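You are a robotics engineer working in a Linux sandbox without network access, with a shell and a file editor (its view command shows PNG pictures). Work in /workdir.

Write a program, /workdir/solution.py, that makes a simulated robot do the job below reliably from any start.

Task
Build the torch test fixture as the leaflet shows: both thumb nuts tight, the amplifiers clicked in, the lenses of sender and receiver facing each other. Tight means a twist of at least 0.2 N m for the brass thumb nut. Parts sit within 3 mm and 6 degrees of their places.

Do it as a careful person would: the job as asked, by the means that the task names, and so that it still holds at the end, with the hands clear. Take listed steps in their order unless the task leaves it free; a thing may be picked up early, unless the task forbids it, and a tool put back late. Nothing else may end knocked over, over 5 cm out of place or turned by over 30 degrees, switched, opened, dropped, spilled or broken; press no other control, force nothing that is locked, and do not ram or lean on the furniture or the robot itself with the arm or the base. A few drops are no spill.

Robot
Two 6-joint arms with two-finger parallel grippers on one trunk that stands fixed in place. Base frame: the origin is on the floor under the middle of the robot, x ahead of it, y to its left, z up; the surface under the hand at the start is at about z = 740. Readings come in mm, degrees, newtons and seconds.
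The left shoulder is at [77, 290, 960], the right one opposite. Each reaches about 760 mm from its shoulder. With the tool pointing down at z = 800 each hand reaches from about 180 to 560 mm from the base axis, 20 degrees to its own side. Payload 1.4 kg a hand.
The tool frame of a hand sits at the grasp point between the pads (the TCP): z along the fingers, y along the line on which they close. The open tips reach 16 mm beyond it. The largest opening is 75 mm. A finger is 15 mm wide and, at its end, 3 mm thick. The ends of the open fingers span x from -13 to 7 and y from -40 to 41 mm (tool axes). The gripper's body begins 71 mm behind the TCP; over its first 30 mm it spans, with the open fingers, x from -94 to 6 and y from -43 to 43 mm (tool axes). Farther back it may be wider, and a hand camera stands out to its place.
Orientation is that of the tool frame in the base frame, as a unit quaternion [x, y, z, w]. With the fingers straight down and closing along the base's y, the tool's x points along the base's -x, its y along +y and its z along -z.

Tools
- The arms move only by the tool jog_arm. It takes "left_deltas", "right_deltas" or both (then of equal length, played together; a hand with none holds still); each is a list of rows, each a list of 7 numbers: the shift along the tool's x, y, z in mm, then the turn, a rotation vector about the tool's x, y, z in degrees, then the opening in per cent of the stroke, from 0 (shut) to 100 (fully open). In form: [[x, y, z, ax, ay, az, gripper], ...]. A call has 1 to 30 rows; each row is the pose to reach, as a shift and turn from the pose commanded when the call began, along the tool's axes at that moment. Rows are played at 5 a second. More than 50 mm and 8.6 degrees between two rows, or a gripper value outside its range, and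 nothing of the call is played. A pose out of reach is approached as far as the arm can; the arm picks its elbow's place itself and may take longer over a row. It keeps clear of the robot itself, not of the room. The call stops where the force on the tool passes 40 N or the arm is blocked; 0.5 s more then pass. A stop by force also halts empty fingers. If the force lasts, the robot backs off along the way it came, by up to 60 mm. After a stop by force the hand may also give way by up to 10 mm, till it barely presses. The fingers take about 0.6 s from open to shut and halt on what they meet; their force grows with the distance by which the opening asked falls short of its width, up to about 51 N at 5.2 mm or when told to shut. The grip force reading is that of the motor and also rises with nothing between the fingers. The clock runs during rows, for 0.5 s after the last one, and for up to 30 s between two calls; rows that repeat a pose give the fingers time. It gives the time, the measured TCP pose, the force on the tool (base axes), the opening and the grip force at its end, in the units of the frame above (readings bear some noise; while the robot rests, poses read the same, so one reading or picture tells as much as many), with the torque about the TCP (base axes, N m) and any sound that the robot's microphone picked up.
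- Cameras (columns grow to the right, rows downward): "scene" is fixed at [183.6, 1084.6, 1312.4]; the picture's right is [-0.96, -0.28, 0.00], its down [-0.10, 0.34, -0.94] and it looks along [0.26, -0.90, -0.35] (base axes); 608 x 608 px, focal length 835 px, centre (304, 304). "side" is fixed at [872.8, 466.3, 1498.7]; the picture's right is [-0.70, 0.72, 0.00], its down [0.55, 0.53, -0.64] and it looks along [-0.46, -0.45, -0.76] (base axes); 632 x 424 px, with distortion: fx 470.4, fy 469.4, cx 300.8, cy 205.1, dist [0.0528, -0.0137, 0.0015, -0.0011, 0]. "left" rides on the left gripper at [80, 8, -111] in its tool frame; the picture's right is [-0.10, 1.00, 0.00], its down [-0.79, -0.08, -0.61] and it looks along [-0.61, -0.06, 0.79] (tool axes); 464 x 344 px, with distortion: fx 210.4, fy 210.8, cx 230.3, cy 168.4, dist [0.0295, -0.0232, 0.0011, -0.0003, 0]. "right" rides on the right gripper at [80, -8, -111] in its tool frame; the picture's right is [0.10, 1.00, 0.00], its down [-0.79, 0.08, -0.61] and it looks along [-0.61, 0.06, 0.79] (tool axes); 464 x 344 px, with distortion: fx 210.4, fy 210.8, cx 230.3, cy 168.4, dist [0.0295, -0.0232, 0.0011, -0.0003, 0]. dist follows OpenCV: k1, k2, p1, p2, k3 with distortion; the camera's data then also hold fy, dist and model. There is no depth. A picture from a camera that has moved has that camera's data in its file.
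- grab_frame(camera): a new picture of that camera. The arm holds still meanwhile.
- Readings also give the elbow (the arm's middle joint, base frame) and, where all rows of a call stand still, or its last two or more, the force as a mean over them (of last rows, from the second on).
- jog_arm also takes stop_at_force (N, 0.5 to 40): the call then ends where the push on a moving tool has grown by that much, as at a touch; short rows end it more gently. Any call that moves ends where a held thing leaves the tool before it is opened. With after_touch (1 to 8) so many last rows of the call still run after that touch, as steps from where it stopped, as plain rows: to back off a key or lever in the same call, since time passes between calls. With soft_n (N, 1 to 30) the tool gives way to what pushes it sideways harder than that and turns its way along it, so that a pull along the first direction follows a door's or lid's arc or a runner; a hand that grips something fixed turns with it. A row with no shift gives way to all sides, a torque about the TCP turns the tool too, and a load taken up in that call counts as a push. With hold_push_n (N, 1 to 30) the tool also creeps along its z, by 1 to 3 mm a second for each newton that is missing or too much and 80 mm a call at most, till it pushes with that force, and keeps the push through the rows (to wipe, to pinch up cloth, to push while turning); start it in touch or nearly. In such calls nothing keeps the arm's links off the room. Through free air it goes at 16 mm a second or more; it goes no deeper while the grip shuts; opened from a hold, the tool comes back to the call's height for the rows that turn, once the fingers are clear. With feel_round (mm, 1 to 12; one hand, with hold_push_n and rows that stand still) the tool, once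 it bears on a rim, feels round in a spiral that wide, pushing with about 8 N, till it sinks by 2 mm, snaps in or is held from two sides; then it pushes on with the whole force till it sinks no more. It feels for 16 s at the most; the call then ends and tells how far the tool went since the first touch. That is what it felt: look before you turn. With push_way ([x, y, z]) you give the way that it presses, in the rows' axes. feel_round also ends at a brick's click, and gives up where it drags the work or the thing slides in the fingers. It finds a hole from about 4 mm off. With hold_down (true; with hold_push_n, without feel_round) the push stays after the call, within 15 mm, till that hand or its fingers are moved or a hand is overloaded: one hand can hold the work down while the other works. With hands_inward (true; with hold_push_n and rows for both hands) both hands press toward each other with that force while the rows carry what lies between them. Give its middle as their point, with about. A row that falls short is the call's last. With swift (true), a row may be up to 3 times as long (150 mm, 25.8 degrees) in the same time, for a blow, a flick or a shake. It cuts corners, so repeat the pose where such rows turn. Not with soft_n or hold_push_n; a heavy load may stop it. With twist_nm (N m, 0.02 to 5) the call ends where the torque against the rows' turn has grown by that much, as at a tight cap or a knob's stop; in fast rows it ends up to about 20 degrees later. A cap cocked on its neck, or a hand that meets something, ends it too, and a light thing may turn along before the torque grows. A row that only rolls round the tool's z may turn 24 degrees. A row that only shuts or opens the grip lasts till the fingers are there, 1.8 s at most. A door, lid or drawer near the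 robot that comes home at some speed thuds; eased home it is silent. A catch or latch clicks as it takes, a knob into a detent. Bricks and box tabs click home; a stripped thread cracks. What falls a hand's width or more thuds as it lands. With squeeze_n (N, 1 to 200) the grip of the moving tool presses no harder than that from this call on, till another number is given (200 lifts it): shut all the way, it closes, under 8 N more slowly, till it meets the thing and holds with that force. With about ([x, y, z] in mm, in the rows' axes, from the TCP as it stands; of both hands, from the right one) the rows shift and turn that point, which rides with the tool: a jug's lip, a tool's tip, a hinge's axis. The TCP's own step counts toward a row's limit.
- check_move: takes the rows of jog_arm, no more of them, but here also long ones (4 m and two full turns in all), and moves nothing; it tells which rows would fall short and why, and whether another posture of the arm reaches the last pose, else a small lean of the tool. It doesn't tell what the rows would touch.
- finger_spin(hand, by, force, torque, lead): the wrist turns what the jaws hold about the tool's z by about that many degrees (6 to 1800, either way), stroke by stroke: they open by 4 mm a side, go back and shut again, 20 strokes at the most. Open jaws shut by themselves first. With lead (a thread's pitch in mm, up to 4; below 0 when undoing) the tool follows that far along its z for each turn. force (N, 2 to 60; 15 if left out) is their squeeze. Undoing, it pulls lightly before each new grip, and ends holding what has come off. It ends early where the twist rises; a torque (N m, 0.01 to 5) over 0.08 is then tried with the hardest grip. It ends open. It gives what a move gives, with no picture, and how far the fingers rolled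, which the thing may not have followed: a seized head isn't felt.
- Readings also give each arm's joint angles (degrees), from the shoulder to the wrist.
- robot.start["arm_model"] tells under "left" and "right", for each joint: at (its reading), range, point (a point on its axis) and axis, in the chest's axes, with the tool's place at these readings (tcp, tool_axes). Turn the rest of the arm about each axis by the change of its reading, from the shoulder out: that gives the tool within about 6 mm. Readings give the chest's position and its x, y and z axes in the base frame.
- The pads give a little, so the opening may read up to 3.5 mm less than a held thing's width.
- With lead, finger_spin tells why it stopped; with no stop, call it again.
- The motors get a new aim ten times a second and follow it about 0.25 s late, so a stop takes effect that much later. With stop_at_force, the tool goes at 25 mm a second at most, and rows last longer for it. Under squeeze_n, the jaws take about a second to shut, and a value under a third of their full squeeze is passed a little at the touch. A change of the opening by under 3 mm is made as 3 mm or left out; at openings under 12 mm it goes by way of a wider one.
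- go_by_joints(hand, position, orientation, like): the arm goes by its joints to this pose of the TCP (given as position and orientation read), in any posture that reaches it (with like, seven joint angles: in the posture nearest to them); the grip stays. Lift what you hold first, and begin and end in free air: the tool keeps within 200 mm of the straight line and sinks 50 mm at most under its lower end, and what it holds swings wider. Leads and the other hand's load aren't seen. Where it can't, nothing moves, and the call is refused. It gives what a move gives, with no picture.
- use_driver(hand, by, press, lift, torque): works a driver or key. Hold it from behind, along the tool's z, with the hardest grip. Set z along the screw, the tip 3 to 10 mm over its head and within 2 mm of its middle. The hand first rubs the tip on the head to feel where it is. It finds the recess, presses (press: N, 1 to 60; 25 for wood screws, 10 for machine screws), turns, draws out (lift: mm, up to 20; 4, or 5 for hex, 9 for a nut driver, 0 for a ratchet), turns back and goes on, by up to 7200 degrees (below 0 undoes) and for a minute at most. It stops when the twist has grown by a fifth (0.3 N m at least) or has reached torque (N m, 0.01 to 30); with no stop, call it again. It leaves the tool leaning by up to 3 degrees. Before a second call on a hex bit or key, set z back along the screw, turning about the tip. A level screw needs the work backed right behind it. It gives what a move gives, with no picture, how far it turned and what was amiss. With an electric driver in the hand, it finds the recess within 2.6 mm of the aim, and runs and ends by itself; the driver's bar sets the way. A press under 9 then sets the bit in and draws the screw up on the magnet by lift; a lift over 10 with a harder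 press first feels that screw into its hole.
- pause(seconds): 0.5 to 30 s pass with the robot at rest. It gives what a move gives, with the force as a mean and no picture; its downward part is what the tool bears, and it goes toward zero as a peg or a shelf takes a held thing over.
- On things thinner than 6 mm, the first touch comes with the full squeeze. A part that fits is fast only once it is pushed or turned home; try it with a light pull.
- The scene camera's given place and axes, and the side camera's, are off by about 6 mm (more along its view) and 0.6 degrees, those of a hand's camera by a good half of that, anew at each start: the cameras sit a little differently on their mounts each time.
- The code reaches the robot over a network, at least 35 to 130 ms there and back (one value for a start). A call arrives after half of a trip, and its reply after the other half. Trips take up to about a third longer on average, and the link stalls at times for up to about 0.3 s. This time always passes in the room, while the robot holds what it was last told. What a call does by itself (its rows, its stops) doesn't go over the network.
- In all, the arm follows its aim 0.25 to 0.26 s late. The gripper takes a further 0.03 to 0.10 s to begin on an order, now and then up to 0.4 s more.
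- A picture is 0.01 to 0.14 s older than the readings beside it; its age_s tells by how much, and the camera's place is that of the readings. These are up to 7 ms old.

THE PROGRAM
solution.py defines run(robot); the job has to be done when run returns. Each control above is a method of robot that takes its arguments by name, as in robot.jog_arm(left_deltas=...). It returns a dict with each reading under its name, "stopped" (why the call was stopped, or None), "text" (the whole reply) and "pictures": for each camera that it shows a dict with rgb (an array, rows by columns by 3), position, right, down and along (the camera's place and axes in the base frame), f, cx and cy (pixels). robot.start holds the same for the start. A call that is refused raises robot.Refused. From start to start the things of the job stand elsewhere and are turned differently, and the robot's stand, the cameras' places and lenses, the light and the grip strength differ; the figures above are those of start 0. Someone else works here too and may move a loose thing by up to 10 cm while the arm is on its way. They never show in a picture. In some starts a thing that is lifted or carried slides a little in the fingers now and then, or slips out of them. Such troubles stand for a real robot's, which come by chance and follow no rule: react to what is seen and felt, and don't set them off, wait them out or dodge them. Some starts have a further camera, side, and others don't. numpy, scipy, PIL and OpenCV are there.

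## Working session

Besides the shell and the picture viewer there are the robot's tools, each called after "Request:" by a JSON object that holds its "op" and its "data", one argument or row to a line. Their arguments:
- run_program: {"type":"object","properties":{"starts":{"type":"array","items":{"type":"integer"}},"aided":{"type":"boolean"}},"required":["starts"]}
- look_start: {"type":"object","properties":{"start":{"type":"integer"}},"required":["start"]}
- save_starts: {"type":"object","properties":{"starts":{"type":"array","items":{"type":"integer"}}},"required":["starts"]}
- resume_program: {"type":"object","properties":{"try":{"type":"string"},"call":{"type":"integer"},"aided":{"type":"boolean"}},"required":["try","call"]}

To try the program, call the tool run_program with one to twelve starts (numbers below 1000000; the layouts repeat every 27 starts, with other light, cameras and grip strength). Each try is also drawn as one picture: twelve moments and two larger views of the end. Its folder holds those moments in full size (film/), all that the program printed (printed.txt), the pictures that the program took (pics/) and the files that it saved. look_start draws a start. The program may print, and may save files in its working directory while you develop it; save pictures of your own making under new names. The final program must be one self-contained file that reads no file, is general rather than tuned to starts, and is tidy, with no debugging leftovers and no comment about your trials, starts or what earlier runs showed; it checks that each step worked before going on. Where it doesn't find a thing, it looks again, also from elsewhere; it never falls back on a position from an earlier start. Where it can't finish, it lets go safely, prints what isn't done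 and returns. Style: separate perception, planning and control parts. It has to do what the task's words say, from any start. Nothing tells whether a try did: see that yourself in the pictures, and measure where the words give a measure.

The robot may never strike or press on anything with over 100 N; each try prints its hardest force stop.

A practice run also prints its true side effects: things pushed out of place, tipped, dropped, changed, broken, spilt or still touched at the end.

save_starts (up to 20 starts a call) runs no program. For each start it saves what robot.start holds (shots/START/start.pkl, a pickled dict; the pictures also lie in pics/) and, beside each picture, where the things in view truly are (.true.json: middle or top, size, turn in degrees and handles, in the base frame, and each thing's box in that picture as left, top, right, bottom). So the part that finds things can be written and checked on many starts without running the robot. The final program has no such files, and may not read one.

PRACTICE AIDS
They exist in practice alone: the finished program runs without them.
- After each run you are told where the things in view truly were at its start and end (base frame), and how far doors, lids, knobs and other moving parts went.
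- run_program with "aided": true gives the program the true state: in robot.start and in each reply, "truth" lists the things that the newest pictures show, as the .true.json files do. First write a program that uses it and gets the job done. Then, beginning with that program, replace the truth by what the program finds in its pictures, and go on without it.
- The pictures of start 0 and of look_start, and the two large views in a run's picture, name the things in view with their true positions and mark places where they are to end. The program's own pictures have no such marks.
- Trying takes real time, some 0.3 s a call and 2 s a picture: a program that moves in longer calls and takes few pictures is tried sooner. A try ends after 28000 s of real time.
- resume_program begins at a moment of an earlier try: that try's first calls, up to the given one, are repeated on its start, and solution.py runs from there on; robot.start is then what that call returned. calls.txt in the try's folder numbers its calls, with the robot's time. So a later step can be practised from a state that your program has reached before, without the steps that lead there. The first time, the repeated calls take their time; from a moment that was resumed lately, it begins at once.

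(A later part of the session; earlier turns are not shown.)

```bash
cd /workdir; cat src/j_skills.py
```

```text
# ----------------------------------------------------------------------------
# Control: picking, placing, fitting and fastening
# ----------------------------------------------------------------------------
PECKS = ([(0.0, 0.0)] * 2 + [1.7 * about(2, angle)[:2, 0] for angle in (0, 180, 90, 270)]
         + [3.0 * about(2, angle)[:2, 0] for angle in (45, 225, 135, 315)])
STAND_OFF, STRAY, SEAT_PLAY = 6.0, 7.0, 0.7
THREAD_LENGTH, THREAD_PITCH, NUT_TWIST = 6.0, 1.0, 0.27
RUNNING_SQUEEZE, SEATING_SQUEEZE = 22, 40


def is_near(kind, a, b, shift, angle):
    offset, turned = kind.offset(a, b)
    return np.linalg.norm(offset) < shift and turned < angle


def pinched(tool, planned, place):
    """How a part sits in the hand once the pads have centred and squared it; planned is the tool pose aimed at."""
    aimed, in_hand = inverse(tool) @ planned @ pose(PAD_CENTRE), inverse(tool) @ place
    return pose(aimed[:3, 3] * (1, 0, 1), swing(aimed[:3, 1], EY)) @ pose(-aimed[:3, 3]) @ in_hand


class Hands:
    """The things that a hand does to a part. Each checks its outcome and raises Trouble if that is amiss."""

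    def __init__(self, workplace):
        self.place, self.bench, self.eyes, self.arms = workplace, workplace.bench, workplace.eyes, workplace.arms

    def hover_over(self, part, seat):
        """Brings a hand over a part, ready for the grasp that suits the part as it is seen from there."""
        confirmed = False
        for _ in range(4):
            if part.lead < CLEAR_LEAD:
                self.place.study(part, 3)
            pick, planned = plan_pick(self.arms, self.bench, part, seat), part.pose
            if pick is None:
                raise Trouble(f"no hand can get hold of the {part.kind.name}")
            arm, opening = pick.arm, pick.opening
            self.place.travel(arm, plan_hover(arm, pick.tool, self.place.scene(arm), opening), opening)
            views = self.eyes.look_round(arm)
            sighting = self.eyes.sight(part, [views[0].taken_as_exact()] + views[1:])
            if sighting and sighting.belief > part.bar:
                part.accept(sighting)
                part.lead = max(part.lead, CLEAR_LEAD * (len(part.views) > 5))
            elif not confirmed:
                confirmed = self.place.confirm(part)
                if not confirmed:
                    raise Trouble(f"the {part.kind.name} is not where it was")
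                continue
            if is_near(part.kind, planned, part.pose, 5, 9):
                tools = part.pose @ part.kind.symmetries @ inverse(planned) @ pick.tool
                return replace(pick, tool=min(tools, key=lambda t: np.linalg.norm(twist_between(t, pick.tool))))
        raise Trouble(f"the {part.kind.name} looks different each time")

    @staticmethod
    def close_in(arm, tool):
        """Takes the open fingers from above a tool pose down to it."""
        out = way_out(tool)
        height = (arm.tool[2, 3] - tool[2, 3]) / out[2]
        if height > 36:
            arm.reach(shifted(tool, 28 * out), PAD_CENTRE, 12)
        arm.trim(shifted(tool, (arm.tool[2, 3] - tool[2, 3]) / out[2] * out), PAD_CENTRE, tolerance=2.0, tries=2)
        for _ in range(3):
            arm.reach(tool, PAD_CENTRE)
            error = arm.error(tool, PAD_CENTRE)[:3] @ tool[:3, :3]
            if np.all(np.abs(error) < (2.0, 3.0, 1.8)):
                break
        arm.relax()
        if np.any(np.abs(error) > (5, 6.5, 5)):
            arm.mishaps.append(arm.posture_for(tool))
            raise Trouble("the fingers do not get down to the part")

    def pick(self, part, seat):
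        """Takes up a part, and returns the arm that holds it."""
        pick = self.hover_over(part, seat)
        arm = pick.arm
        self.close_in(arm, pick.tool)
        tool = arm.tool
        arm.set_grip(0)
        part.views, part.seat, part.fastened = [], None, False
        if not pick.width - 4 < arm.opening < pick.width + 2.5:
            part.lead = 0
            arm.mishaps.append(arm.q)
            raise Trouble(f"the fingers did not close on the {part.kind.name} as they should")
        squared = nudged(part.pose, np.r_[np.zeros(5), pick.skew])
        arm.held, arm.in_hand, arm.load = part, pinched(tool, pick.tool, squared), part.kind.weight
        self.place.withdraw(arm)
        self.check_hold(arm, [self.eyes.look(arm.hand)])
        return arm

    def check_hold(self, arm, views):
        if arm.opening < 5:
            raise Trouble(f"the {arm.held.kind.name} has slipped out of the hand")
        in_hand = self.eyes.sight_held(arm, views)
        if in_hand is not None:
            arm.in_hand, arm.held.pose = in_hand, arm.tool @ in_hand

    def carry(self, arm, home, height):
        """Takes the held part to above a pose and looks; False if it has shifted so far that it needs a new plan."""
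        in_hand, base = arm.in_hand, self.bench.base
        tool = shifted(home, height * EZ) @ inverse(in_hand)
        self.place.travel(arm, plan_hover(arm, tool, self.place.scene(arm), least=12))
        self.check_hold(arm, self.eyes.look_round(arm))
        return is_near(arm.held.kind, in_hand, arm.in_hand, 4, 6) and is_near(PLATE, base, self.bench.base, 4, 2)

    def deliver(self, arm, seat):
        """Takes the held part to its seat, or to a rest on the mat from which it can be taken up better."""
        for _ in range(4):
            plan, goal = plan_place(self.arms, self.bench, arm, seat), self.bench.goal(seat)
            if plan is None:
                break
            home, is_seat = plan
            if self.carry(arm, home, seat.travel if is_seat else 0):
                return self.fit(arm, seat, inverse(goal) @ home) if is_seat else self.set_down(arm, home)
        self.put_aside(arm)

    def put_aside(self, arm):
        home = plan_rest(self.bench, arm)
        if home is None:
            raise Trouble(f"there is no room to put the {arm.held.kind.name} down")
        self.carry(arm, home, 0)
        self.set_down(arm, home)

    def set_down(self, arm, home):
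        part, point = arm.held, arm.in_hand[:3, 3]
        tool = home @ inverse(arm.in_hand)
        self.stand_off(arm, tool, point)
        for _ in range(3):
            arm.rise(arm.error(tool, point)[2] - 1.5, point, 2)
            if arm.error(tool, point)[2] > -0.8:
                break
        self.release(arm, pose(np.r_[part.position[:2], home[2, 3]], home[:3, :3]))
        sighting = self.eyes.sight(part, self.eyes.look_round(arm))
        if sighting and sighting.belief > FAIR_BELIEF:
            part.accept(sighting)
        elif not self.place.confirm(part):
            raise Trouble(f"the {part.kind.name} did not stay where it was put down")

    def release(self, arm, place):
        """Opens the fingers as far as there is room, leaving the part at a pose, and withdraws."""
        part, openings = arm.held, np.minimum(arm.opening + np.array([14.0, 11, 8.5, 6.5]), FULL_OPENING)
        gaps = ball_gaps(arm.hand, np.array([arm.tool] * 4), openings, self.bench.shape(part))[:, FINGERS].min(1)
        arm.let_go(openings[np.argmax(gaps > min(gaps.max() - 0.5, 1.5))])
        part.pose = place
        self.place.withdraw(arm)

    def fit(self, arm, seat, symmetry):
        """Works the held part into its seat, lets go, and checks that it sits there."""
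        part = arm.held
        for count, offset in enumerate(PECKS):
            if count and count % 2 == 0:
                self.place.withdraw(arm)
                self.check_hold(arm, self.eyes.look_round(arm))
            home = self.bench.goal(seat) @ symmetry
            mouth = apply(arm.in_hand @ inverse(home), home[:3, 3] + part.kind.bottom * EZ)
            entry = shifted(home @ inverse(arm.in_hand), (*offset, seat.travel))
            if self.peck(arm, entry, mouth) and self.sink(arm, seat, entry, mouth):
                self.release(arm, shifted(home, THREAD_LENGTH * (part.kind is NUT) * EZ))
                return self.check_seat(part, seat, self.eyes.look_round(arm))
            arm.relax()
            arm.glide(arm.line((arm.error(entry, mouth)[2] + 5) * EZ, mouth, 99)[-1:], 6)
        part.lead = 0
        arm.mishaps.append(arm.q)
        self.place.withdraw(arm)
        self.put_aside(arm)
        raise Trouble(f"the {part.kind.name} does not go in")

    @staticmethod
    def stand_off(arm, tool, point):
        """Brings the hand to where the shoulder alone can lower it to a tool pose; returns the slope of that way."""
        slope = arm.calibration.jacobian(arm.q, apply(tool, point))[:3, 1]
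        slope /= slope[2]
        above = shifted(tool, (STAND_OFF + tilt_of(tool) / 9 + arm.load) * slope)
        for _ in range(3):
            arm.reach(above, point, 6)
            error = arm.error(above, point)
            if abs(error[2]) < 2.2 and np.linalg.norm(error[:2]) < 5:
                break
        return slope

    def peck(self, arm, entry, mouth):
        """Sets a part's mouth on its seat's and rubs it round there; whether it has sunk in."""
        slope = self.stand_off(arm, entry, mouth)
        arm.trim(shifted(entry, -arm.error(entry, mouth)[2] * slope), mouth, span=75 * (arm.held.kind is PLATE))
        error = arm.error(entry, mouth)
        if np.linalg.norm((error[:3] - error[2] * slope)) > 2.5:
            return False
        arm.rise(error[2] - 2, mouth, 2)
        arm.work_down(np.tile(arm.q, (12, 1)), 2.5, mouth, np.linspace(1.5, 3.5, 12))
        error = arm.error(entry, mouth)
        return error[2] > 2.2 and np.linalg.norm(error[:2]) < STRAY

    @staticmethod
    def sink(arm, seat, entry, mouth):
        """Eases a part that has entered its seat down to the bottom; whether it has got far enough to be let go."""
        travel = seat.travel - THREAD_LENGTH * (seat.kind is NUT)
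        for force in (3, 4, 6, 8):
            depth = arm.error(entry, mouth)[2]
            way = arm.line(-max(travel - depth, 0.5) * EZ, mouth, 2.5)
            arm.work_down(np.r_[way, np.tile(way[-1], (5, 1))], force, mouth, 1.8)
            gained, depth = arm.error(entry, mouth)[2] - depth, arm.error(entry, mouth)[2]
            if depth > travel - 1.5 or gained < 0.5 and force > 3:
                break
        if depth < min(travel - 2.5, max(0.5 * travel, 6)) or np.linalg.norm(arm.error(entry, mouth)[:2]) > STRAY:
            return False
        return Hands.click_in(arm, mouth) if seat.kind is AMPLIFIER else True

    @staticmethod
    def click_in(arm, mouth):
        """Lets an amplifier find its feet in its slot, grips it anew and presses until it is heard to click."""
        arm.relax()
        arm.heard = ""
        arm.set_grip(arm.opening + 8)
        arm.set_grip(0)
        for force in (9, 13, 17, 21, 25):
            arm.work_down(np.tile(arm.q, (6, 1)), force, mouth, 1.0)
            arm.held.fastened = "snap" in arm.heard or "click" in arm.heard
            if arm.held.fastened:
                break
        return arm.held.fastened

    def check_seat(self, part, seat, views):
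        """Gives a part its seat if it is seen there, from a second side if need be."""
        def is_seated():
            shift, angle = part.kind.offset(self.bench.goal(seat), part.pose)
            height = THREAD_LENGTH * (part.kind is NUT and not part.fastened)
            return np.linalg.norm(shift[:2]) < 3.5 and -3.5 < shift[2] < height + 2.8 and angle < 5.5

        part.seat, part.views, expected = seat, [], part.pose
        sighting = self.eyes.sight(part, views)
        if sighting and sighting.belief > LEAST_BELIEF:
            part.accept(sighting)
        if not (sighting and sighting.belief > LEAST_BELIEF and is_seated()):
            part.pose = expected
            if not self.place.study(part, 3):
                part.lose()
            if part.lost or not is_seated():
                part.seat, part.fastened = None, False
                raise Trouble(f"the {part.kind.name} does not sit in its place")
        goal = self.bench.goal(seat)[:3, 3]
        play = np.clip(0.6 * (part.position - goal)[:2], -SEAT_PLAY, SEAT_PLAY)
        part.pose, part.views = pose(np.r_[goal[:2] + play, expected[2, 3]], expected[:3, :3]), []

    def tighten(self, nut):
        """Runs a nut down its stud in strokes, until it twice in a row resists with the twist asked for."""
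        seat, turned, stalled = nut.seat, 0.0, False
        while not nut.fastened:
            if turned > 360 * (THREAD_LENGTH / THREAD_PITCH + 4):
                raise Trouble("the thumb nut does not come tight")
            stroke, position = plan_stroke(self.arms, self.bench, nut), nut.position
            if stroke is None:
                raise Trouble("no hand can turn the thumb nut")
            arm, grasp, sweep = stroke
            opening, angle = NUT.widths[0] + FINGER_ROOM, 0.0
            self.place.travel(arm, plan_hover(arm, shifted(grasp, position), self.place.scene(arm), opening), opening)
            self.eyes.look_round(arm)
            self.close_in(arm, shifted(grasp, nut.position))
            for count in range(int(np.ceil(1250 / sweep))):
                if count:
                    self.swing_back(arm, shifted(grasp, nut.position), nut.position, angle)
                angle, stalls = self.stroke(arm, nut, sweep, stalled)
                nut.fastened, turned, stalled = stalled and stalls, turned + angle, stalls
                if nut.fastened:
                    break
            self.place.withdraw(arm)
            self.check_seat(nut, seat, self.eyes.look_round(arm))

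    def stroke(self, arm, nut, sweep, is_last):
        """Grips a nut and turns it, a last time slowly and with all grip; the angle, and whether the nut stopped it."""
        opening, thread_left = arm.grip, nut.position[2] - self.bench.goal(nut.seat)[2, 3]
        is_running = not is_last and thread_left > THREAD_PITCH * (0.6 + sweep / 360)
        sweep, pace = (min(sweep, 50), 3) if is_last else (sweep, 7)
        arm.set_grip(0, FULL_SQUEEZE if is_last else RUNNING_SQUEEZE if is_running else SEATING_SQUEEZE)
        if not NUT.widths[0] - 4 < arm.opening < NUT.widths[0] + 2.5:
            raise Trouble("the fingers did not close on the thumb nut as they should")
        start, stalls = arm.tool, False
        try:
            arm.follow(arm.circle(start, nut.position, -sweep * easing(sweep / pace)),
                       extra=arm.bearing(arm.q, 0.8, PAD_CENTRE), **({} if is_running else {"twist_nm": NUT_TWIST}))
        except Stopped as stop:
            stalls = not is_running and ("torque" in str(stop) or "left the tool" in str(stop))
            if not stalls:
                raise
        angle = (30 - twist_between(start, arm.tool)[5]) % 360 - 30
        nut.pose = shifted(nut.pose, -min(THREAD_PITCH * angle / 360, thread_left) * EZ)
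        arm.let_go(opening)
        return angle, stalls

    @staticmethod
    def swing_back(arm, tool, centre, angle):
        """Takes the open fingers back round a nut, by an angle, to the tool pose at which a stroke begins."""
        arm.follow(arm.circle(tool, centre, angle * (easing(abs(angle) / 7.5) - 1)))
        for _ in range(2):
            if np.any(np.abs(arm.error(tool, PAD_CENTRE)[:3] @ tool[:3, :3]) > (2.5, 3.0, 2.5)):
                arm.reach(tool, PAD_CENTRE)
```

```bash
cd /workdir; cat src/h_control.py
```

```text
# ----------------------------------------------------------------------------
# Control: moving a soft arm with sticky joints
# ----------------------------------------------------------------------------
ROW_TIME, JOINT_LAG = 0.2, np.array([0.04, 0.04, 0.04, 0.25, 0.25, 0.25])
DROOP = np.array([0, 0.15, 0.25, 0, 0, 0])
SHAKE = np.array([1.9, 1.9, -1.7, -1.7, 1.45, 1.45, -1.25, -1.25, 1.1, 1.1, 0])
FULL_OPENING, FULL_SQUEEZE = 75.0, 200


class Trouble(Exception):
    """A step did not work out; the message says how."""


class Stopped(Trouble):
    """A move was cut short or refused by the robot."""


class Arm:
    """One arm: its readings, its motors' aim, and what its gripper holds."""

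    def __init__(self, robot, hand):
        self.robot, self.hand, self.partner = robot, hand, None
        self.q, self.heading = read_joints(hand, robot.start), np.zeros(6)
        self.aim, self.grip, self.heard = None, FULL_OPENING, ""
        self.held, self.in_hand, self.load, self.sag = None, None, 0.0, np.zeros(6)
        self.mishaps = []
        mount = inverse(shifted(tool_at(self.q), foot(hand))) @ View(robot.start["pictures"][hand]).given
        self.calibration = Calibration(pose(foot(hand)), mount)
        self.read(robot.start)

    @property
    def tool(self):
        return self.calibration.tool(self.q, self.heading)

    def wariness(self, postures):
        """A cost for postures near those in which something has gone wrong."""
        return sum(1.5 * np.exp(-np.sum((postures - q) ** 2, -1) / 18 ** 2) for q in self.mishaps)

    def read(self, reply):
        q = read_joints(self.hand, reply)
        self.heading = np.where(np.abs(q - self.q) > 0.25, np.sign(q - self.q), self.heading)
        self.q, self.opening, self.moment = q, reply[self.hand + "_opening"], np.array(reply[self.hand + "_moment"])
        self.angles, self.heard = reply[self.hand + "_joint angles"], self.heard + str(reply.get("heard") or "")
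        if self.held:
            self.held.pose = self.tool @ self.in_hand

    def send(self, control, **arguments):
        """Calls one of the robot's controls. After a stop, the aims of both arms are unknown."""
        try:
            reply = getattr(self.robot, control)(**arguments)
        except self.robot.Refused as refusal:
            raise Stopped(f"refused: {refusal}") from None
        self.read(reply)
        self.partner.read(reply)
        if reply["stopped"] or "out of reach" in reply["text"]:
            self.aim = self.partner.aim = None
            raise Stopped(reply["stopped"] or "a move fell short")

    def take_aim(self, rise=0.0):
        """Sets the motors' aim to a known posture, where the arm stands or a little above."""
        for _ in range(3):
            if body_room(self.hand, self.q[None], self.opening)[0] < 2 * BODY_ROOM:
                shifts = 10 * about(1, np.array([0, 30, 60, 90])) @ EZ
                shift = shifts[np.argmax(body_room(self.hand, joints_for(shifted(tool_at(self.q), shifts)), self.opening))]
                self.jog(pose([shift @ tool_at(self.q)[:3, :3]] * 2), np.full(2, self.grip))
        q = np.clip(joints_for(shifted(tool_at(self.q), rise * EZ)), JOINT_LOW + 1, JOINT_HIGH - 1)
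        tool = shifted(tool_at(q), foot(self.hand))
        self.send("go_by_joints", hand=self.hand, position=tool[:3, 3].tolist(), like=self.angles,
                  orientation=Rotation.from_matrix(tool[:3, :3]).as_quat().tolist())
        self.aim = q

    def jog(self, moves, grips, **options):
        rows = np.c_[moves[:, :3, 3], turn_vector(moves[:, :3, :3]), np.clip(grips / FULL_OPENING, 0, 1) * 100]
        self.grip = grips[-1]
        self.send("jog_arm", **{self.hand + "_deltas": rows.tolist()}, **options)

    def play(self, aims, grips=None, **options):
        """Plays one aim a row, with more rows where a step would be too long."""
        if self.aim is None:
            self.take_aim()
        aims = np.r_[[self.aim], np.clip(aims, JOINT_LOW - 0.5, JOINT_HIGH + 0.5)]
        tools = tool_at(aims)
        steps = twist_between(tools[:-1], tools[1:])
        cuts = 1 + np.maximum(np.linalg.norm(steps[:, :3], axis=1) // 46, np.linalg.norm(steps[:, 3:], axis=1) // 8.2)
        grips = np.repeat(np.broadcast_to(self.grip if grips is None else grips, len(steps)), cuts.astype(int))
        aims = np.concatenate([np.linspace(a, b, int(n) + 1)[1:] for a, b, n in zip(aims, aims[1:], cuts)])
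        for chunk in np.array_split(np.arange(len(aims)), (len(aims) + 29) // 30):
            self.jog(inverse(tool_at(self.aim)) @ tool_at(aims[chunk]), grips[chunk], **options)
            self.aim = aims[chunk[-1]]

    def set_grip(self, opening, squeeze=FULL_SQUEEZE):
        self.jog(np.array([pose(), pose()]), np.array([opening, opening], float), squeeze_n=squeeze)

    def bearing(self, q, force, point):
        """What to add to the aim at a posture for a point of the tool to press down with a force."""
        slopes = self.calibration.jacobian(q, apply(self.calibration.tool(q, 0), point))
        return -force * np.degrees(slopes[2]) / 1000 / STIFFNESS

    def support(self, q):
        """What to add to the aim at a posture for the arm to stay there with its load."""
        return self.sag - DROOP + (self.bearing(q, -self.load, self.in_hand[:3, 3]) if self.load else 0)

    def follow(self, way, grips=None, extra=0.0, **options):
        """Leads the joints along a way, one posture a row, far enough ahead to overcome their friction and lag.

        The lead is cut short where it would point into the robot's own stand."""
        steps = np.diff(np.r_[[self.q], way], axis=0)
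        plain = way + np.array([self.support(q) for q in way]) + extra
        friction = np.clip(steps / 0.01, -1, 1) * drag(way)
        leads = np.r_[friction + steps * JOINT_LAG / ROW_TIME, friction[-1:], np.zeros((1, 6))]
        choices = np.r_[plain, plain[-1:], plain[-1:]] + np.multiply.outer([1, 0.5, 0.25, 0], leads)
        room = np.array([body_room(self.hand, aims, max(self.opening, *grips or [0])) for aims in choices])
        aims = choices[np.argmax(np.minimum(room, BODY_ROOM), 0), np.arange(len(leads))]
        self.play(aims, None if grips is None else np.where(np.arange(len(aims)) < len(way) / 2, *grips), **options)

    def glide(self, corners, speed=32.0, grip=None):
        """Moves through corner postures, changing the grip half way; speed is in mm a row."""
        corners = np.r_[[self.q], corners]
        ways = [eased(a, b, speed) for a, b in zip(corners, corners[1:]) if np.abs(b - a).max() > 0.01]
        self.mishaps.append(corners[-1])
        self.follow(np.concatenate(ways or [corners[-1:]]), None if grip is None else (self.grip, grip))
        if np.abs(self.q - corners[-1]).max() > 3.5:
            self.settle()
        if np.abs(self.q - corners[-1]).max() > 3.5:
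            self.aim = None
            self.follow(eased(self.q, corners[-1], 6))
        if np.abs(self.q - corners[-1]).max() > 5:
            self.aim = None
            raise Stopped("the arm did not arrive")
        self.mishaps.pop()

    def settle(self):
        """Waits until the joints have stopped creeping."""
        for _ in range(4):
            q = self.q
            self.send("pause", seconds=0.5)
            if np.abs(self.q - q).max() < 0.15:
                break

    def posture_for(self, target, point=np.zeros(3), free=ALL_JOINTS, weights=(1, 1, 1, 1, 1, 1), start=None):
        """The posture that brings the tool, above all a point of it, nearest to a target by some of the joints."""
        q, weights = np.clip(self.q if start is None else start, JOINT_LOW, JOINT_HIGH), np.array(weights, float)
        for _ in range(8):
            heading = np.where(np.abs(q - self.q) > 0.25, np.sign(q - self.q), self.heading)
            now = self.calibration.tool(q, heading) @ pose(point)
            slopes = self.calibration.jacobian(q, now[:3, 3]) * weights[:, None] * free
            step = np.linalg.solve(slopes.T @ slopes + 1e-4 * np.eye(6),
                                   slopes.T @ (twist_between(now, target @ pose(point)) * weights))
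            q = q + step / max(1, np.abs(step).max() / 12)
            free, q = free & (q >= JOINT_LOW) & (q <= JOINT_HIGH), np.clip(q, JOINT_LOW, JOINT_HIGH)
            if np.abs(step).max() < 0.02:
                break
        return q

    def error(self, target, point=np.zeros(3)):
        return twist_between(self.tool @ pose(point), target @ pose(point))

    def reach(self, target, point=np.zeros(3), speed=8.0):
        """Goes a short way to a target. The elbow, which sticks and slips most, stays put unless it is needed."""
        q = self.posture_for(target, point, LIGHT_JOINTS, (1, 1, 1, 0.2, 0.2, 0.5))
        miss = twist_between(self.calibration.tool(q, self.heading) @ pose(point), target @ pose(point))
        self.glide([q if np.linalg.norm(miss) < 2.2 else self.posture_for(target, point)], speed)

    def rise(self, height, point=np.zeros(3), speed=5.0):
        """Raises or lowers a point of the tool by the shoulder alone."""
        self.glide([self.posture_for(shifted(self.tool, height * EZ), point, SHOULDER, (0, 0, 1, 0, 0, 0))], speed)

    def trim(self, target, point=np.zeros(3), tolerance=0.6, span=0.0, tries=3):
        """Brings a point of the tool, and a span either side of it, over its target by shaking the wrist into place."""
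        for _ in range(tries):
            error = self.error(target, point)
            if np.hypot(np.linalg.norm(error[:2]), span * np.radians(error[5])) < tolerance:
                break
            q = self.posture_for(target, point, WRIST_JOINTS, (1, 1, 0.02, 0.05, 0.05, 0.3 + span / 57))
            aims = q + self.support(q) + np.outer(SHAKE, drag(q) * WRIST_JOINTS * np.where(q > self.q, 1, -1))
            if body_room(self.hand, aims, self.opening).min() < BODY_ROOM:
                break
            self.play(aims)
            short = np.clip(q - self.q, -1, 1) * WRIST_JOINTS
            self.sag += 0.8 * (short - np.clip(short, -0.15, 0.15)) * bool(self.held)

    def line(self, shift, point, step):
        """Postures that carry a point of the tool along a straight line."""
        start, way, length = self.tool, [self.q], np.linalg.norm(shift)
        for share in np.linspace(0, 1, int(length / step) + 2)[1:]:
            way.append(self.posture_for(shifted(start, share * shift), point, LIGHT_JOINTS if length < 15 else ALL_JOINTS,
                                        (1, 1, 1, 0.15, 0.15, 0.3), way[-1]))
        return np.array(way[1:])

    def circle(self, tool, centre, angles):
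        """Postures that swing a tool pose round the upright through a centre."""
        return self.calibration.joints(pose(centre, about(2, angles)) @ shifted(tool, -centre), 0)

    def work_down(self, way, force, point, sway, twirl=0.7):
        """Follows a way while pressing down and circling the wrist, which eases a part into its fit."""
        rows, change = np.arange(len(way)), way[-1] - self.q
        circle = np.c_[np.zeros((len(way), 3)), np.cos(rows * np.pi / 2), np.sin(rows * np.pi / 2),
                       twirl * np.cos(rows * np.pi / 3)] * np.reshape(sway, (-1, 1))
        heading = np.where(SHOULDER, 1, np.sign(change) * (np.abs(change) > 0.3) * ~WRIST_JOINTS)
        aims = (way + self.support(way[-1]) + drag(way) * heading
                + np.outer(np.minimum((rows + 1) / 2, 1) * force, self.bearing(way[-1], 1, point)))
        self.play(np.r_[aims + circle, aims[-1:]])

    def relax(self):
        """Takes all push and lift off what the hand touches."""
        self.play([self.q - DROOP])

    def let_go(self, opening):
        self.held, self.load, self.sag = None, 0.0, np.zeros(6)
        if self.aim is None:
            self.set_grip(opening)
        else:
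            self.play(np.tile(self.q - DROOP, (4, 1)), np.repeat([self.grip, opening], 2))
```

```bash
cd /workdir; cat src/i_workplace.py src/k_job.py; cat dev/log1.py; cat dev/mk.sh
```

```text
# ----------------------------------------------------------------------------
# Control: getting about over the bench and looking for things
# ----------------------------------------------------------------------------
PARKED, OVERLOOK = np.array([15.0, -35, 100, 80, 0, 0]), np.array([-35.0, 5, 95, 75, 0, -10])
SURVEY = ((-40, 60), (-190, 60), (-190, 200), (-120, 330), (40, 330), (110, 200), (110, 60), (-60, 200))
UNSEEN = box(0, 0, 700, 1100, TABLE_TOP, TALLEST_LOOSE, "room")
LEAFLET_ZONE = box(270, 0, 300, 600, TABLE_TOP, 1000, "room")


class Workplace:
    """The bench, the arms and the eyes together. One arm works at a time, while the other is folded away."""

    def __init__(self, robot):
        self.bench, self.arms = Bench(), [Arm(robot, hand) for hand in HANDS]
        self.arms[0].partner, self.arms[1].partner = self.arms[::-1]
        self.eyes, self.keep_out = Eyes(robot, self.bench, self.arms), [UNSEEN, LEAFLET_ZONE]

    def scene(self, arm):
        """All that an arm has to keep clear of."""
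        folded = apply(arm.partner.calibration.stand, tool_at(self.parked(arm.partner))[:3, 3])
        return union([self.bench.shape(arm.held), cylinder(*folded[:2], 220, folded[2] - 30, 1400, "room")] + self.keep_out)

    @staticmethod
    def parked(arm):
        return PARKED * (HANDS[arm.hand], 1, 1, 1, 1, 1)

    def is_parked(self, arm):
        return np.abs(arm.q - self.parked(arm)).max() < 8

    def park(self, arm):
        if not self.is_parked(arm):
            self.travel(arm, self.parked(arm))

    def travel(self, arm, posture, opening=None):
        self.park(arm.partner)
        corners = plan_way(arm, posture, self.scene(arm), opening)
        if corners is None:
            raise Trouble("there is no clear way")
        arm.glide(corners, 26 if arm.held else 34, opening)

    def withdraw(self, arm):
        """Lifts a hand clear of what is round it."""
        arm.glide([plan_hover(arm, arm.tool, self.scene(arm))], 10)

    def back_off(self):
        """Gets the hands clear after a move that was cut short."""
        for arm in self.arms:
            if not self.is_parked(arm):
                if arm.aim is None:
                    arm.take_aim(20)
                self.withdraw(arm)

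    def face(self, point, distance, earlier=(), arms=None):
        """Brings a hand's camera to a new view of a point, and returns that arm; None if no view can be had."""
        unseen = [UNSEEN] * any(part.lost and part.kind.radius > 30 for part in self.bench.parts)
        sights, plans = [unit(point - view.eye) for view in earlier if view.camera in HANDS], []
        for arm in arms or self.arms:
            cost, posture = plan_view(arm, point, distance, self.bench.shape(*self.bench.parts),
                                      union([self.scene(arm)] + unseen), sights)
            plans.append((cost + 0.7 * self.is_parked(arm), arm, posture))
        _, arm, posture = min(plans, key=lambda plan: plan[0])
        if posture is None:
            return None
        try:
            self.travel(arm, posture, FULL_OPENING)
        except Trouble:
            self.back_off()
            return None
        return arm

    def views_of(self, point, distance, count):
        """Views of a point from several sides, and those from the cameras of the room."""
        views = []
        for _ in range(count):
            arm = self.face(point, distance, views)
            views += [self.eyes.look(arm.hand)] if arm else []
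        return views + [self.eyes.look(camera) for camera in self.eyes.fixed]

    def survey(self, arm, take, earlier=()):
        """Views of an arm's half of the bench."""
        views = []
        for x, y in SURVEY:
            point = np.array([x, y * HANDS[arm.hand], MAT_TOP + 15])
            if self.face(point, 255, views[-2:] + sharpest(earlier, point, 2), [arm]):
                views.append(take(arm.hand))
        return views

    def find_fixture(self):
        """The fixture's pose in the base frame, as the cameras of the room show it, or else those of the hands."""
        for camera in self.eyes.room_cameras + list(HANDS):
            arm = self.eyes.arms.get(camera)
            if arm:
                arm.glide([OVERLOOK * (HANDS[camera], 1, 1, 1, 1, 1)])
            fixture = self.eyes.find_fixture(camera)
            if arm:
                arm.glide([self.parked(arm)])
            if fixture is not None:
                return fixture
        raise Trouble("the fixture's base is not in sight")

    def set_up(self):
        """Finds the fixture, learns the errors of arms and cameras, and takes stock of all on the bench."""
        for arm in self.arms:
            arm.glide([self.parked(arm)], 40, FULL_OPENING)
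        fixture = self.find_fixture()
        for arm in self.arms:
            arm.calibration.first_stand = inverse(fixture) @ pose(foot(arm.hand))
        self.bench.obstacles.append(ROBOT_STAND.at(inverse(fixture)))
        views = self.eyes.calibrate_room_cameras(fixture)
        for arm in self.arms:
            own = self.survey(arm, self.eyes.grab)
            if not self.eyes.calibrate(arm, own):
                own += self.survey(arm, self.eyes.grab, own)
                if not self.eyes.calibrate(arm, own):
                    raise Trouble(f"the {arm.hand} hand's camera does not make out the fixture")
            views += own
        self.bench.obstacles.append(find_leaflet(views))
        self.keep_out = []
        self.eyes.take_stock(views)
        for part in self.bench.parts:
            if part.lost or part.belief < SURE_BELIEF and not self.confirm(part):
                self.find(part, views)

    def study(self, part, count):
        """Takes close views of a part from new sides, until it is sure how it lies; False if it is not there."""
        views, sighting = [], None
        for _ in range(count):
            arm = self.face(part.position, 150, views + sharpest(part.views, part.position, 1))
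            views += [self.eyes.look(arm.hand)] if arm else []
            sighting = self.eyes.sight(part, views)
            if sighting and sighting.belief > SURE_BELIEF and sighting.lead > CLEAR_LEAD:
                break
        if sighting and sighting.belief > LEAST_BELIEF:
            part.accept(sighting)
        return bool(sighting) and sighting.belief > LEAST_BELIEF

    def confirm(self, part):
        """Whether a closer look bears out a doubtful sighting."""
        if not self.study(part, 3) or part.belief < part.bar:
            part.lose()
        return not part.lost

    def searches(self, part, views):
        """Sets of views, each with the area to search in: those at hand or round a part's last place, then new ones."""
        if views:
            yield views, BENCH_AREA
        elif part.pose is not None:
            middle = np.r_[part.position[:2], MAT_TOP]
            yield self.views_of(middle, 260, 3), middle[:2] + np.array([[-135], [135]])
        views = [view for arm in self.arms for view in self.survey(arm, self.eyes.look, views)]
        self.park(self.arms[1])
        yield views + [self.eyes.look(camera) for camera in self.eyes.fixed], BENCH_AREA + [[-30], [30]]

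    def find(self, part, views=()):
        """Looks for a lost part; where it shows nowhere well, the best faint sighting has to do. False if there is none."""
        faint = []
        for views, area in self.searches(part, views):
            for sighting in Finder(views, self.bench.shape(), part.kind).search(area)[:3]:
                if sighting.belief > LEAST_BELIEF - 0.1:
                    part.accept(sighting)
                    if self.study(part, 3):
                        if part.belief > FAIR_BELIEF:
                            return True
                        faint.append((part.belief, part.pose))
                    part.lose()
        if faint:
            (part.belief, part.pose), part.bar, part.lost = max(faint, key=lambda seen: seen[0]), LEAST_BELIEF, False
        return bool(faint)
# ----------------------------------------------------------------------------
# The job: the leaflet's steps in their order
# ----------------------------------------------------------------------------
ATTEMPTS = 12


class Job:
    def __init__(self, robot):
        self.place, self.seats = Workplace(robot), leaflet_steps()
        self.bench, self.arms, self.hands = self.place.bench, self.place.arms, Hands(self.place)
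        self.early_picks = []

    def is_done(self, seat):
        part = self.bench.occupant(seat)
        return bool(part) and (part.fastened or seat.kind not in (NUT, AMPLIFIER))

    def choose(self, seat):
        """The loose part that is easiest to get to a seat."""
        def cost(part):
            pick = plan_pick(self.arms, self.bench, part, seat)
            in_the_way = np.linalg.norm((part.position - self.bench.goal(seat)[:3, 3])[:2]) < 25
            return (pick.cost if pick else 50) - 100 * in_the_way

        loose = [part for part in self.bench.parts if part.kind is seat.kind and not part.seat]
        found = [part for part in loose if not part.lost or self.place.find(part)]
        if not found:
            raise Trouble(f"the {seat.kind.name} is nowhere to be seen")
        return found[0] if len(found) == 1 else min(found, key=cost)

    def move_aside(self, part):
        seat = next(seat for seat in self.seats if seat.kind is part.kind and not self.bench.occupant(seat))
        self.hands.put_aside(self.hands.pick(part, seat))

    def work_on(self, seat):
        """Does the next thing that a seat needs."""
        arm = next((arm for arm in self.arms if arm.held), None)
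        if arm:
            return self.hands.deliver(arm, seat) if arm.held.kind is seat.kind else self.hands.put_aside(arm)
        if self.early_picks:
            return self.move_aside(self.early_picks.pop())
        if self.bench.occupant(seat):
            return self.hands.tighten(self.bench.occupant(seat))
        part = self.choose(seat)
        neighbour = plan_clearing(self.arms, self.bench, part)
        return self.move_aside(neighbour) if neighbour else self.hands.deliver(self.hands.pick(part, seat), seat)

    def recover(self):
        """Gets the hands clear after trouble, and notes a part that has left the hand."""
        for arm in self.arms:
            part = arm.held
            if part and arm.opening < 5:
                part.lose()
            if arm.grip == 0 and (not part or part.lost):
                arm.let_go(min(max(arm.opening + FINGER_ROOM, 30), FULL_OPENING))
        self.place.back_off()

    def check_host(self, seat):
        """Makes sure that the post or holder which is to carry a part still stands in its place."""
        host = self.bench.occupant(seat.host)
        if host and host.kind is not PLATE and not any(arm.held for arm in self.arms):
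            self.hands.check_seat(host, seat.host, [])

    def inspect(self):
        """Looks over the parts on top of the finished fixture; one that has left its place reopens its step."""
        hosts = [seat.host for seat in self.seats]
        views = [view for middle in ((0, 50, 800), (0, -100, 815))
                 for view in self.place.views_of(apply(self.bench.base, middle), 200, 1)]
        for seat in self.seats:
            if seat not in hosts and seat.kind not in (BUFFER, NUT):
                self.hands.check_seat(self.bench.occupant(seat), seat, views)

    def build(self):
        attempts, troubled = collections.Counter(), False
        self.early_picks = plan_early_picks(self.arms, self.bench, self.seats)
        while True:
            seat = next((seat for seat in self.seats if not self.is_done(seat)), None)
            attempts[seat] += 1
            if attempts[seat] > ATTEMPTS:
                raise Trouble(f"the {seat.kind.name} could not be fitted" if seat else "the last look does not succeed")
            try:
                if troubled:
                    self.recover()
                if seat is None:
                    return self.inspect()
                if troubled:
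                    self.check_host(seat)
                troubled = False
                self.work_on(seat)
            except Trouble as trouble:
                print("Trying again:", trouble)
                troubled = True

    def finish(self):
        """Leaves nothing in the hands and the hands clear."""
        self.recover()
        for arm in self.arms:
            if arm.held:
                self.hands.put_aside(arm)
        for arm in sorted(self.arms, key=self.place.is_parked):
            self.place.park(arm)


def run(robot):
    job = Job(robot)
    try:
        job.place.set_up()
        job.build()
    except Trouble as trouble:
        print("Stopping:", trouble)
    try:
        job.finish()
    except Trouble as trouble:
        print("Could not clear away:", trouble)
    missing = [seat.kind.name for seat in job.seats if not job.is_done(seat)]
    print("Not done: " + ", ".join(missing) if missing else "The fixture is built.")
import pickle,time,traceback
np.set_printoptions(precision=1,suppress=True,linewidth=250)
LOG=open('log.txt','w',buffering=1)
MAXTROUBLE,MAXT,SEATS,SKIP_AFTER,CASES=8,3000,None,None,True
class G: w0=time.time(); inrobot=0; inpic=0; npic=0; troubles=0; t=0; calls=0; truth=[]; F=None; job=None; pics=0; keep=[]
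def fmt(a):
    if isinstance(a,(float,np.floating)): return f'{a:.2f}'.rstrip('0').rstrip('.')
    if isinstance(a,np.ndarray): return '['+' '.join(f'{x:.1f}' if abs(x)<99 else f'{x:.0f}' for x in a.ravel())+']'
    if isinstance(a,(list,tuple)): return '('+' '.join(map(fmt,a))+')'
    return str(a)
def log(*a): print(*map(fmt,a),file=LOG)
def clocks(): return f'| wall {time.time()-G.w0:.0f} cpu {time.process_time():.0f} rob {G.inrobot:.0f} pic {G.inpic:.0f}/{G.npic}'
def nm(k): return k.name.split()[-1][:4]
def tr(kind,place):
    T=[t for t in G.truth if t['name']==kind.name]
    if not T or G.F is None or place is None: return ''
    c=apply(place,(3*('beam' in kind.name),0,0)); t=min(T,key=lambda t:np.linalg.norm(np.array(t['centre'])-G.F-c))
    return 'TRUE'+fmt(np.array(t['centre'])-G.F-c)+f" t{t['tilt']}/{angle_between(place[:3,2],EZ):.0f} y{t['yaw']:.0f}"
class Spy:
    def __init__(s,r):
        s.r=r; s.start=r.start; s.Refused=r.Refused; G.truth=r.start.get('truth') or []
        pl=[t for t in G.truth if t['name']=='nest plate']
        if pl and G.F is None: G.F=np.array([pl[0]['centre'][0]+150,pl[0]['centre'][1],0])
    def __getattr__(s,n):
        def f(**k):
            G.calls+=1; w=time.time(); r=getattr(s.r,n)(**k); w=time.time()-w; G.inrobot+=w*(n!='grab_frame'); G.inpic+=w*(n=='grab_frame'); G.npic+=n=='grab_frame'; G.t=r.get('time_s',G.t); G.last=r
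            if r.get('truth'): G.truth=r['truth']+[t for t in G.truth if t['name'] not in {u['name'] for u in r['truth']}]
            if r.get('heard'): log('   heard',r['heard'],G.t)
            if 'out of reach' in r.get('text',''): log('   SHORT',[l for l in r['text'].split('\n') if 'out of reach' in l][0][:200],G.t)
            if r.get('stopped'): log('   STOP',r['stopped'][:150],G.t,'call',G.calls)
            return r
        return f
def wrap(cls,name,after=None,before=None):
    holder=cls if isinstance(cls,dict) else cls.__dict__; raw=holder[name]; static=isinstance(raw,staticmethod); f=raw.__func__ if static else raw
    def g(*a,**k):
        pre=before(*a,**k) if before else None
        r=f(*a,**k)
        if after:
            try: after(r,pre,*a,**k)
            except Exception: log('LOGERR',name,traceback.format_exc()[-300:])
        return r
    if isinstance(cls,dict): cls[name]=g
    else: setattr(cls,name,staticmethod(g) if static else g)
def vdump(v): return dict(png=cv2.imencode('.png',v.raw)[1],free=cv2.imencode('.png',v.free)[1],**{k:getattr(v,k) for k in('focal','middle','lens','pose','given','doubt','camera','located','balance','height','width','posture')})
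def bdump(B): return dict(base=B.base,obstacles=[[getattr(o,f) for f in Shape.FIELDS] for o in B.obstacles],parts=[(p.kind.name,p.pose,p.lost,bool(p.seat)) for p in B.parts])
def case(tag,views,**extra):
    G.pics+=1
    if CASES or tag=='survey': pickle.dump(dict(views=[vdump(v) for v in views],bench=bdump(G.job.bench),truth=G.truth,F=G.F,t=G.t,arms=[dict(q=a.q,cal=dict(a.calibration.__dict__,records=[]),opening=a.opening) for a in G.job.arms],**extra),open(f'case_{G.pics:03d}_{tag}.pkl','wb'))
    return G.pics
def stock(r,pre,W):
    for a in W.arms: log(a.hand,'mount',(a.calibration.camera_in_tool-a.calibration.first_mount)[:3,3],'off',a.calibration.values[:6])
    for p in W.bench.parts: log(' ',nm(p.kind),'LOST' if p.lost else (p.position,p.belief,min(p.lead,99),tr(p.kind,p.pose)))
    log('SET UP',G.t,list(W.eyes.fixed),clocks())
wrap(Workplace,'set_up',stock)
wrap(Eyes,'calibrate',lambda r,pre,E,arm,V:log('calibrate',arm.hand,r,''.join(str(int(v.located)) for v in V),G.t))
wrap(globals(),'find_leaflet',lambda r,pre,V:log('leaflet',r.centre[0],'case',case('survey',V)))
wrap(Workplace,'find',lambda r,pre,W,p,*a:log(' FIND',nm(p.kind),r,p.position if r else '',G.t),lambda W,p,*a:log(' find..',nm(p.kind)))
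def sighted(r,pre,E,p,V):
    n=case('sight_'+nm(p.kind),V,index=E.bench.parts.index(p),result=r and r.fit.pose)
    if r is None: return log('  sight none')
    s,a=p.kind.offset(p.pose,r.fit.pose); log(f'  sight#{n}',nm(p.kind),''.join(v.camera[0].upper() if v.located else v.camera[0] for v in V),'b',r.belief,'sh',r.fit.share,'lead',round(min(r.lead,99)),'moved',s,round(a),tr(p.kind,r.fit.pose))
wrap(Eyes,'sight',sighted)
def held(r,pre,E,arm,V):
    n=case('held_'+nm(arm.held.kind),V,index=E.bench.parts.index(arm.held),in_hand=arm.in_hand,mount=arm.calibration.camera_in_tool,result=r)
    log(f'  held#{n}',int(V[0].located),'unseen' if r is None else twist_between(arm.in_hand,r),tr(arm.held.kind,arm.tool@(arm.in_hand if r is None else r)))
wrap(Eyes,'sight_held',held)
wrap(Bench,'move_base',lambda r,pre,B,b:log('  BASE',twist_between(pose(),b)))
wrap(Job,'work_on',None,lambda J,s:log('==',nm(s.kind),np.array(s.centre[:2]),'t',round(G.t),'call',G.calls,clocks()))
wrap(Job,'move_aside',None,lambda J,p:log(' ASIDE',nm(p.kind),p.position))
wrap(Job,'inspect',None,lambda J:log('== inspect t',round(G.t)))
wrap(Job,'recover',None,lambda J:log(' recover',G.t))
wrap(Hands,'hover_over',lambda r,pre,H,p,s:log(' pick',r.arm.hand,p.position,'cost',r.cost,'tilt',round(tilt_of(r.tool)),'w',r.width,'skew'*bool(r.skew),r.skew or ''))
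wrap(Hands,'close_in',lambda r,pre,arm,tool:log('  at grasp',arm.error(tool,PAD_CENTRE)[:3]@tool[:3,:3],arm.error(tool)[3:],'n',G.calls-pre),lambda *a:G.calls)
wrap(Hands,'pick',lambda r,pre,*a:log('  holding',r.opening,G.last.get(r.hand+'_finger_force')))
wrap(Hands,'carry',lambda r,pre,H,arm,home,h:log(' carried',r,'to',home[:3,3],'tilt',round(tilt_of(arm.tool)),'over',arm.held.position[2]-home[2,3]-h))
def trimmed(r,pre,arm,target,point=np.zeros(3),**k): G.trim=(arm.error(target,point),G.calls-pre)
wrap(Arm,'trim',trimmed,lambda *a,**k:G.calls)
wrap(Hands,'peck',lambda r,pre,H,arm,entry,mouth:log('  peck',int(r),'trim',G.trim[0][[0,1,5]],G.trim[1],'down',G.down,'end',arm.error(entry,mouth),'sag',arm.sag[3:],'c',G.calls))
wrap(Arm,'work_down',None,lambda arm,way,f,pt,*a:setattr(G,'down',apply(arm.tool,pt)[2]))
wrap(Hands,'sink',lambda r,pre,arm,seat,entry,mouth:log('  sink',int(r),arm.error(entry,mouth),'of',seat.travel,'n',G.calls-pre),lambda *a:G.calls)
wrap(Hands,'check_seat',lambda r,pre,H,p,s,V:log(' SEATED',nm(p.kind),*p.kind.offset(H.bench.goal(s),p.pose),tr(p.kind,s.pose)))
wrap(globals(),'plan_stroke',lambda r,pre,*a:log(' strokes',r and (r[0].hand,r[2],'tilt',round(tilt_of(r[1])))))
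def let_go(arm,opening): G.end=(arm.moment.copy(),arm.opening,arm.tool,(arm.aim-arm.q) if arm.aim is not None else None)
wrap(Arm,'let_go',None,let_go)
wrap(Hands,'stroke',lambda r,pre,H,arm,nut,sweep,last:log('  stroke',round(r[0]),int(r[1]),'e0',getattr(G,'e0',None),'mz',round(G.end[0][2],2),'op',G.end[1],'z',nut.position[2],round(G.t)))
wrap(Hands,'swing_back',lambda r,pre,arm,tool,c,a:setattr(G,'e0',(arm.error(tool,PAD_CENTRE)[:3]@tool[:3,:3],G.calls-pre)),lambda *a:G.calls)
_glide=Arm.glide
def glide(arm,corners,*a,**k):
    q0=arm.q
    try: _glide(arm,corners,*a,**k)
    except Stopped as e:
        log('   glide',str(e)[:30],arm.hand,'from',q0,'to',np.array(corners[-1]),'at',arm.q,traceback.extract_stack()[-2].name,traceback.extract_stack()[-3].name); raise
Arm.glide=glide
_play=Arm.play; G.moves=[]
def play(arm,aims,grips=None,**k):
    rec=dict(call=G.calls,t=G.t,hand=arm.hand,by=[f.name for f in traceback.extract_stack()[:-1] if f.name not in('g','wd','glide')][-5:],q0=arm.q,aim0=arm.aim,aims=np.float32(aims),sag=arm.sag.copy(),load=arm.load,goal=arm.mishaps[-1] if arm.mishaps else None,tool0=arm.tool,held=arm.held and arm.held.kind.name)
    G.moves.append(rec)
    try: _play(arm,aims,grips,**k)
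    finally: rec.update(q1=arm.q,tool1=arm.tool,F=G.last.get(arm.hand+'_contact_force'))
Arm.play=play
_ci=Hands.close_in
def ci(arm,tool):
    try: _ci(arm,tool)
    except Trouble:
        log('  close_in failed',arm.hand,arm.error(tool,PAD_CENTRE)[:3]@tool[:3,:3],'q',arm.q,'want',arm.posture_for(tool)-arm.q,'call',G.calls); raise
Hands.close_in=staticmethod(ci)
_wd=Arm.work_down
def wd(arm,way,force,point,*a,**k):
    _wd(arm,way,force,point,*a,**k)
    if force>8.5:
        t=None
        if G.truth:
            G.spy.grab_frame(camera=arm.hand); t=tr(arm.held.kind,arm.held.pose)
        log('   press',force,'z',apply(arm.tool,point)[2],'F',np.array(G.last[arm.hand+'_contact_force']) if arm.hand+'_contact_force' in G.last else '',t)
Arm.work_down=wd
_choose=Job.work_on
def work_on(J,seat):
    G.tries=getattr(G,'tries',{}); G.tries[seat]=G.tries.get(seat,0)+1
    if SKIP_AFTER and G.tries[seat]>SKIP_AFTER:
        log('SKIPPING',nm(seat.kind)); gone=[seat]
        for s in J.seats:
            if s.host in gone: gone.append(s)
        for arm in J.arms:
            if arm.held: J.hands.put_aside(arm)
        J.seats[:]=[s for s in J.seats if s not in gone]; return
    _choose(J,seat)
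Job.work_on=work_on
_run=run; _init=Job.__init__
def init(s,r):
    _init(s,r); G.job=s; G.spy=r
    if SEATS is not None: s.seats=[s.seats[i] for i in SEATS]
Job.__init__=init
_print=print
def print(*a,**k):
    _print(*a,**k)
    if k: return
    log('!!',*a,round(G.t))
    G.troubles+=str(a[0]).startswith('Trying')
    if G.troubles>=MAXTROUBLE or G.t>MAXT: raise KeyError('dev cap')
def run(robot):
    t=time.process_time()
    try: _run(Spy(robot))
    except Exception as e: log(traceback.format_exc()[-900:] if 'dev cap' not in str(e) else 'CAP'); _print('CRASH' if 'dev cap' not in str(e) else 'CAP')
    pickle.dump(G.moves,open('moves.pkl','wb')); log('END',G.t,'calls',G.calls,clocks())
#!/bin/bash
# mk.sh file... : solution.py = src + extra dev files
cd /workdir; for f in src/*.py "$@"; do cat $f; echo; echo; done | sed -e :a -e '/^\n*$/{$d;N;ba' -e '}' > solution.py; python3 -m py_compile solution.py && wc -l solution.py
```

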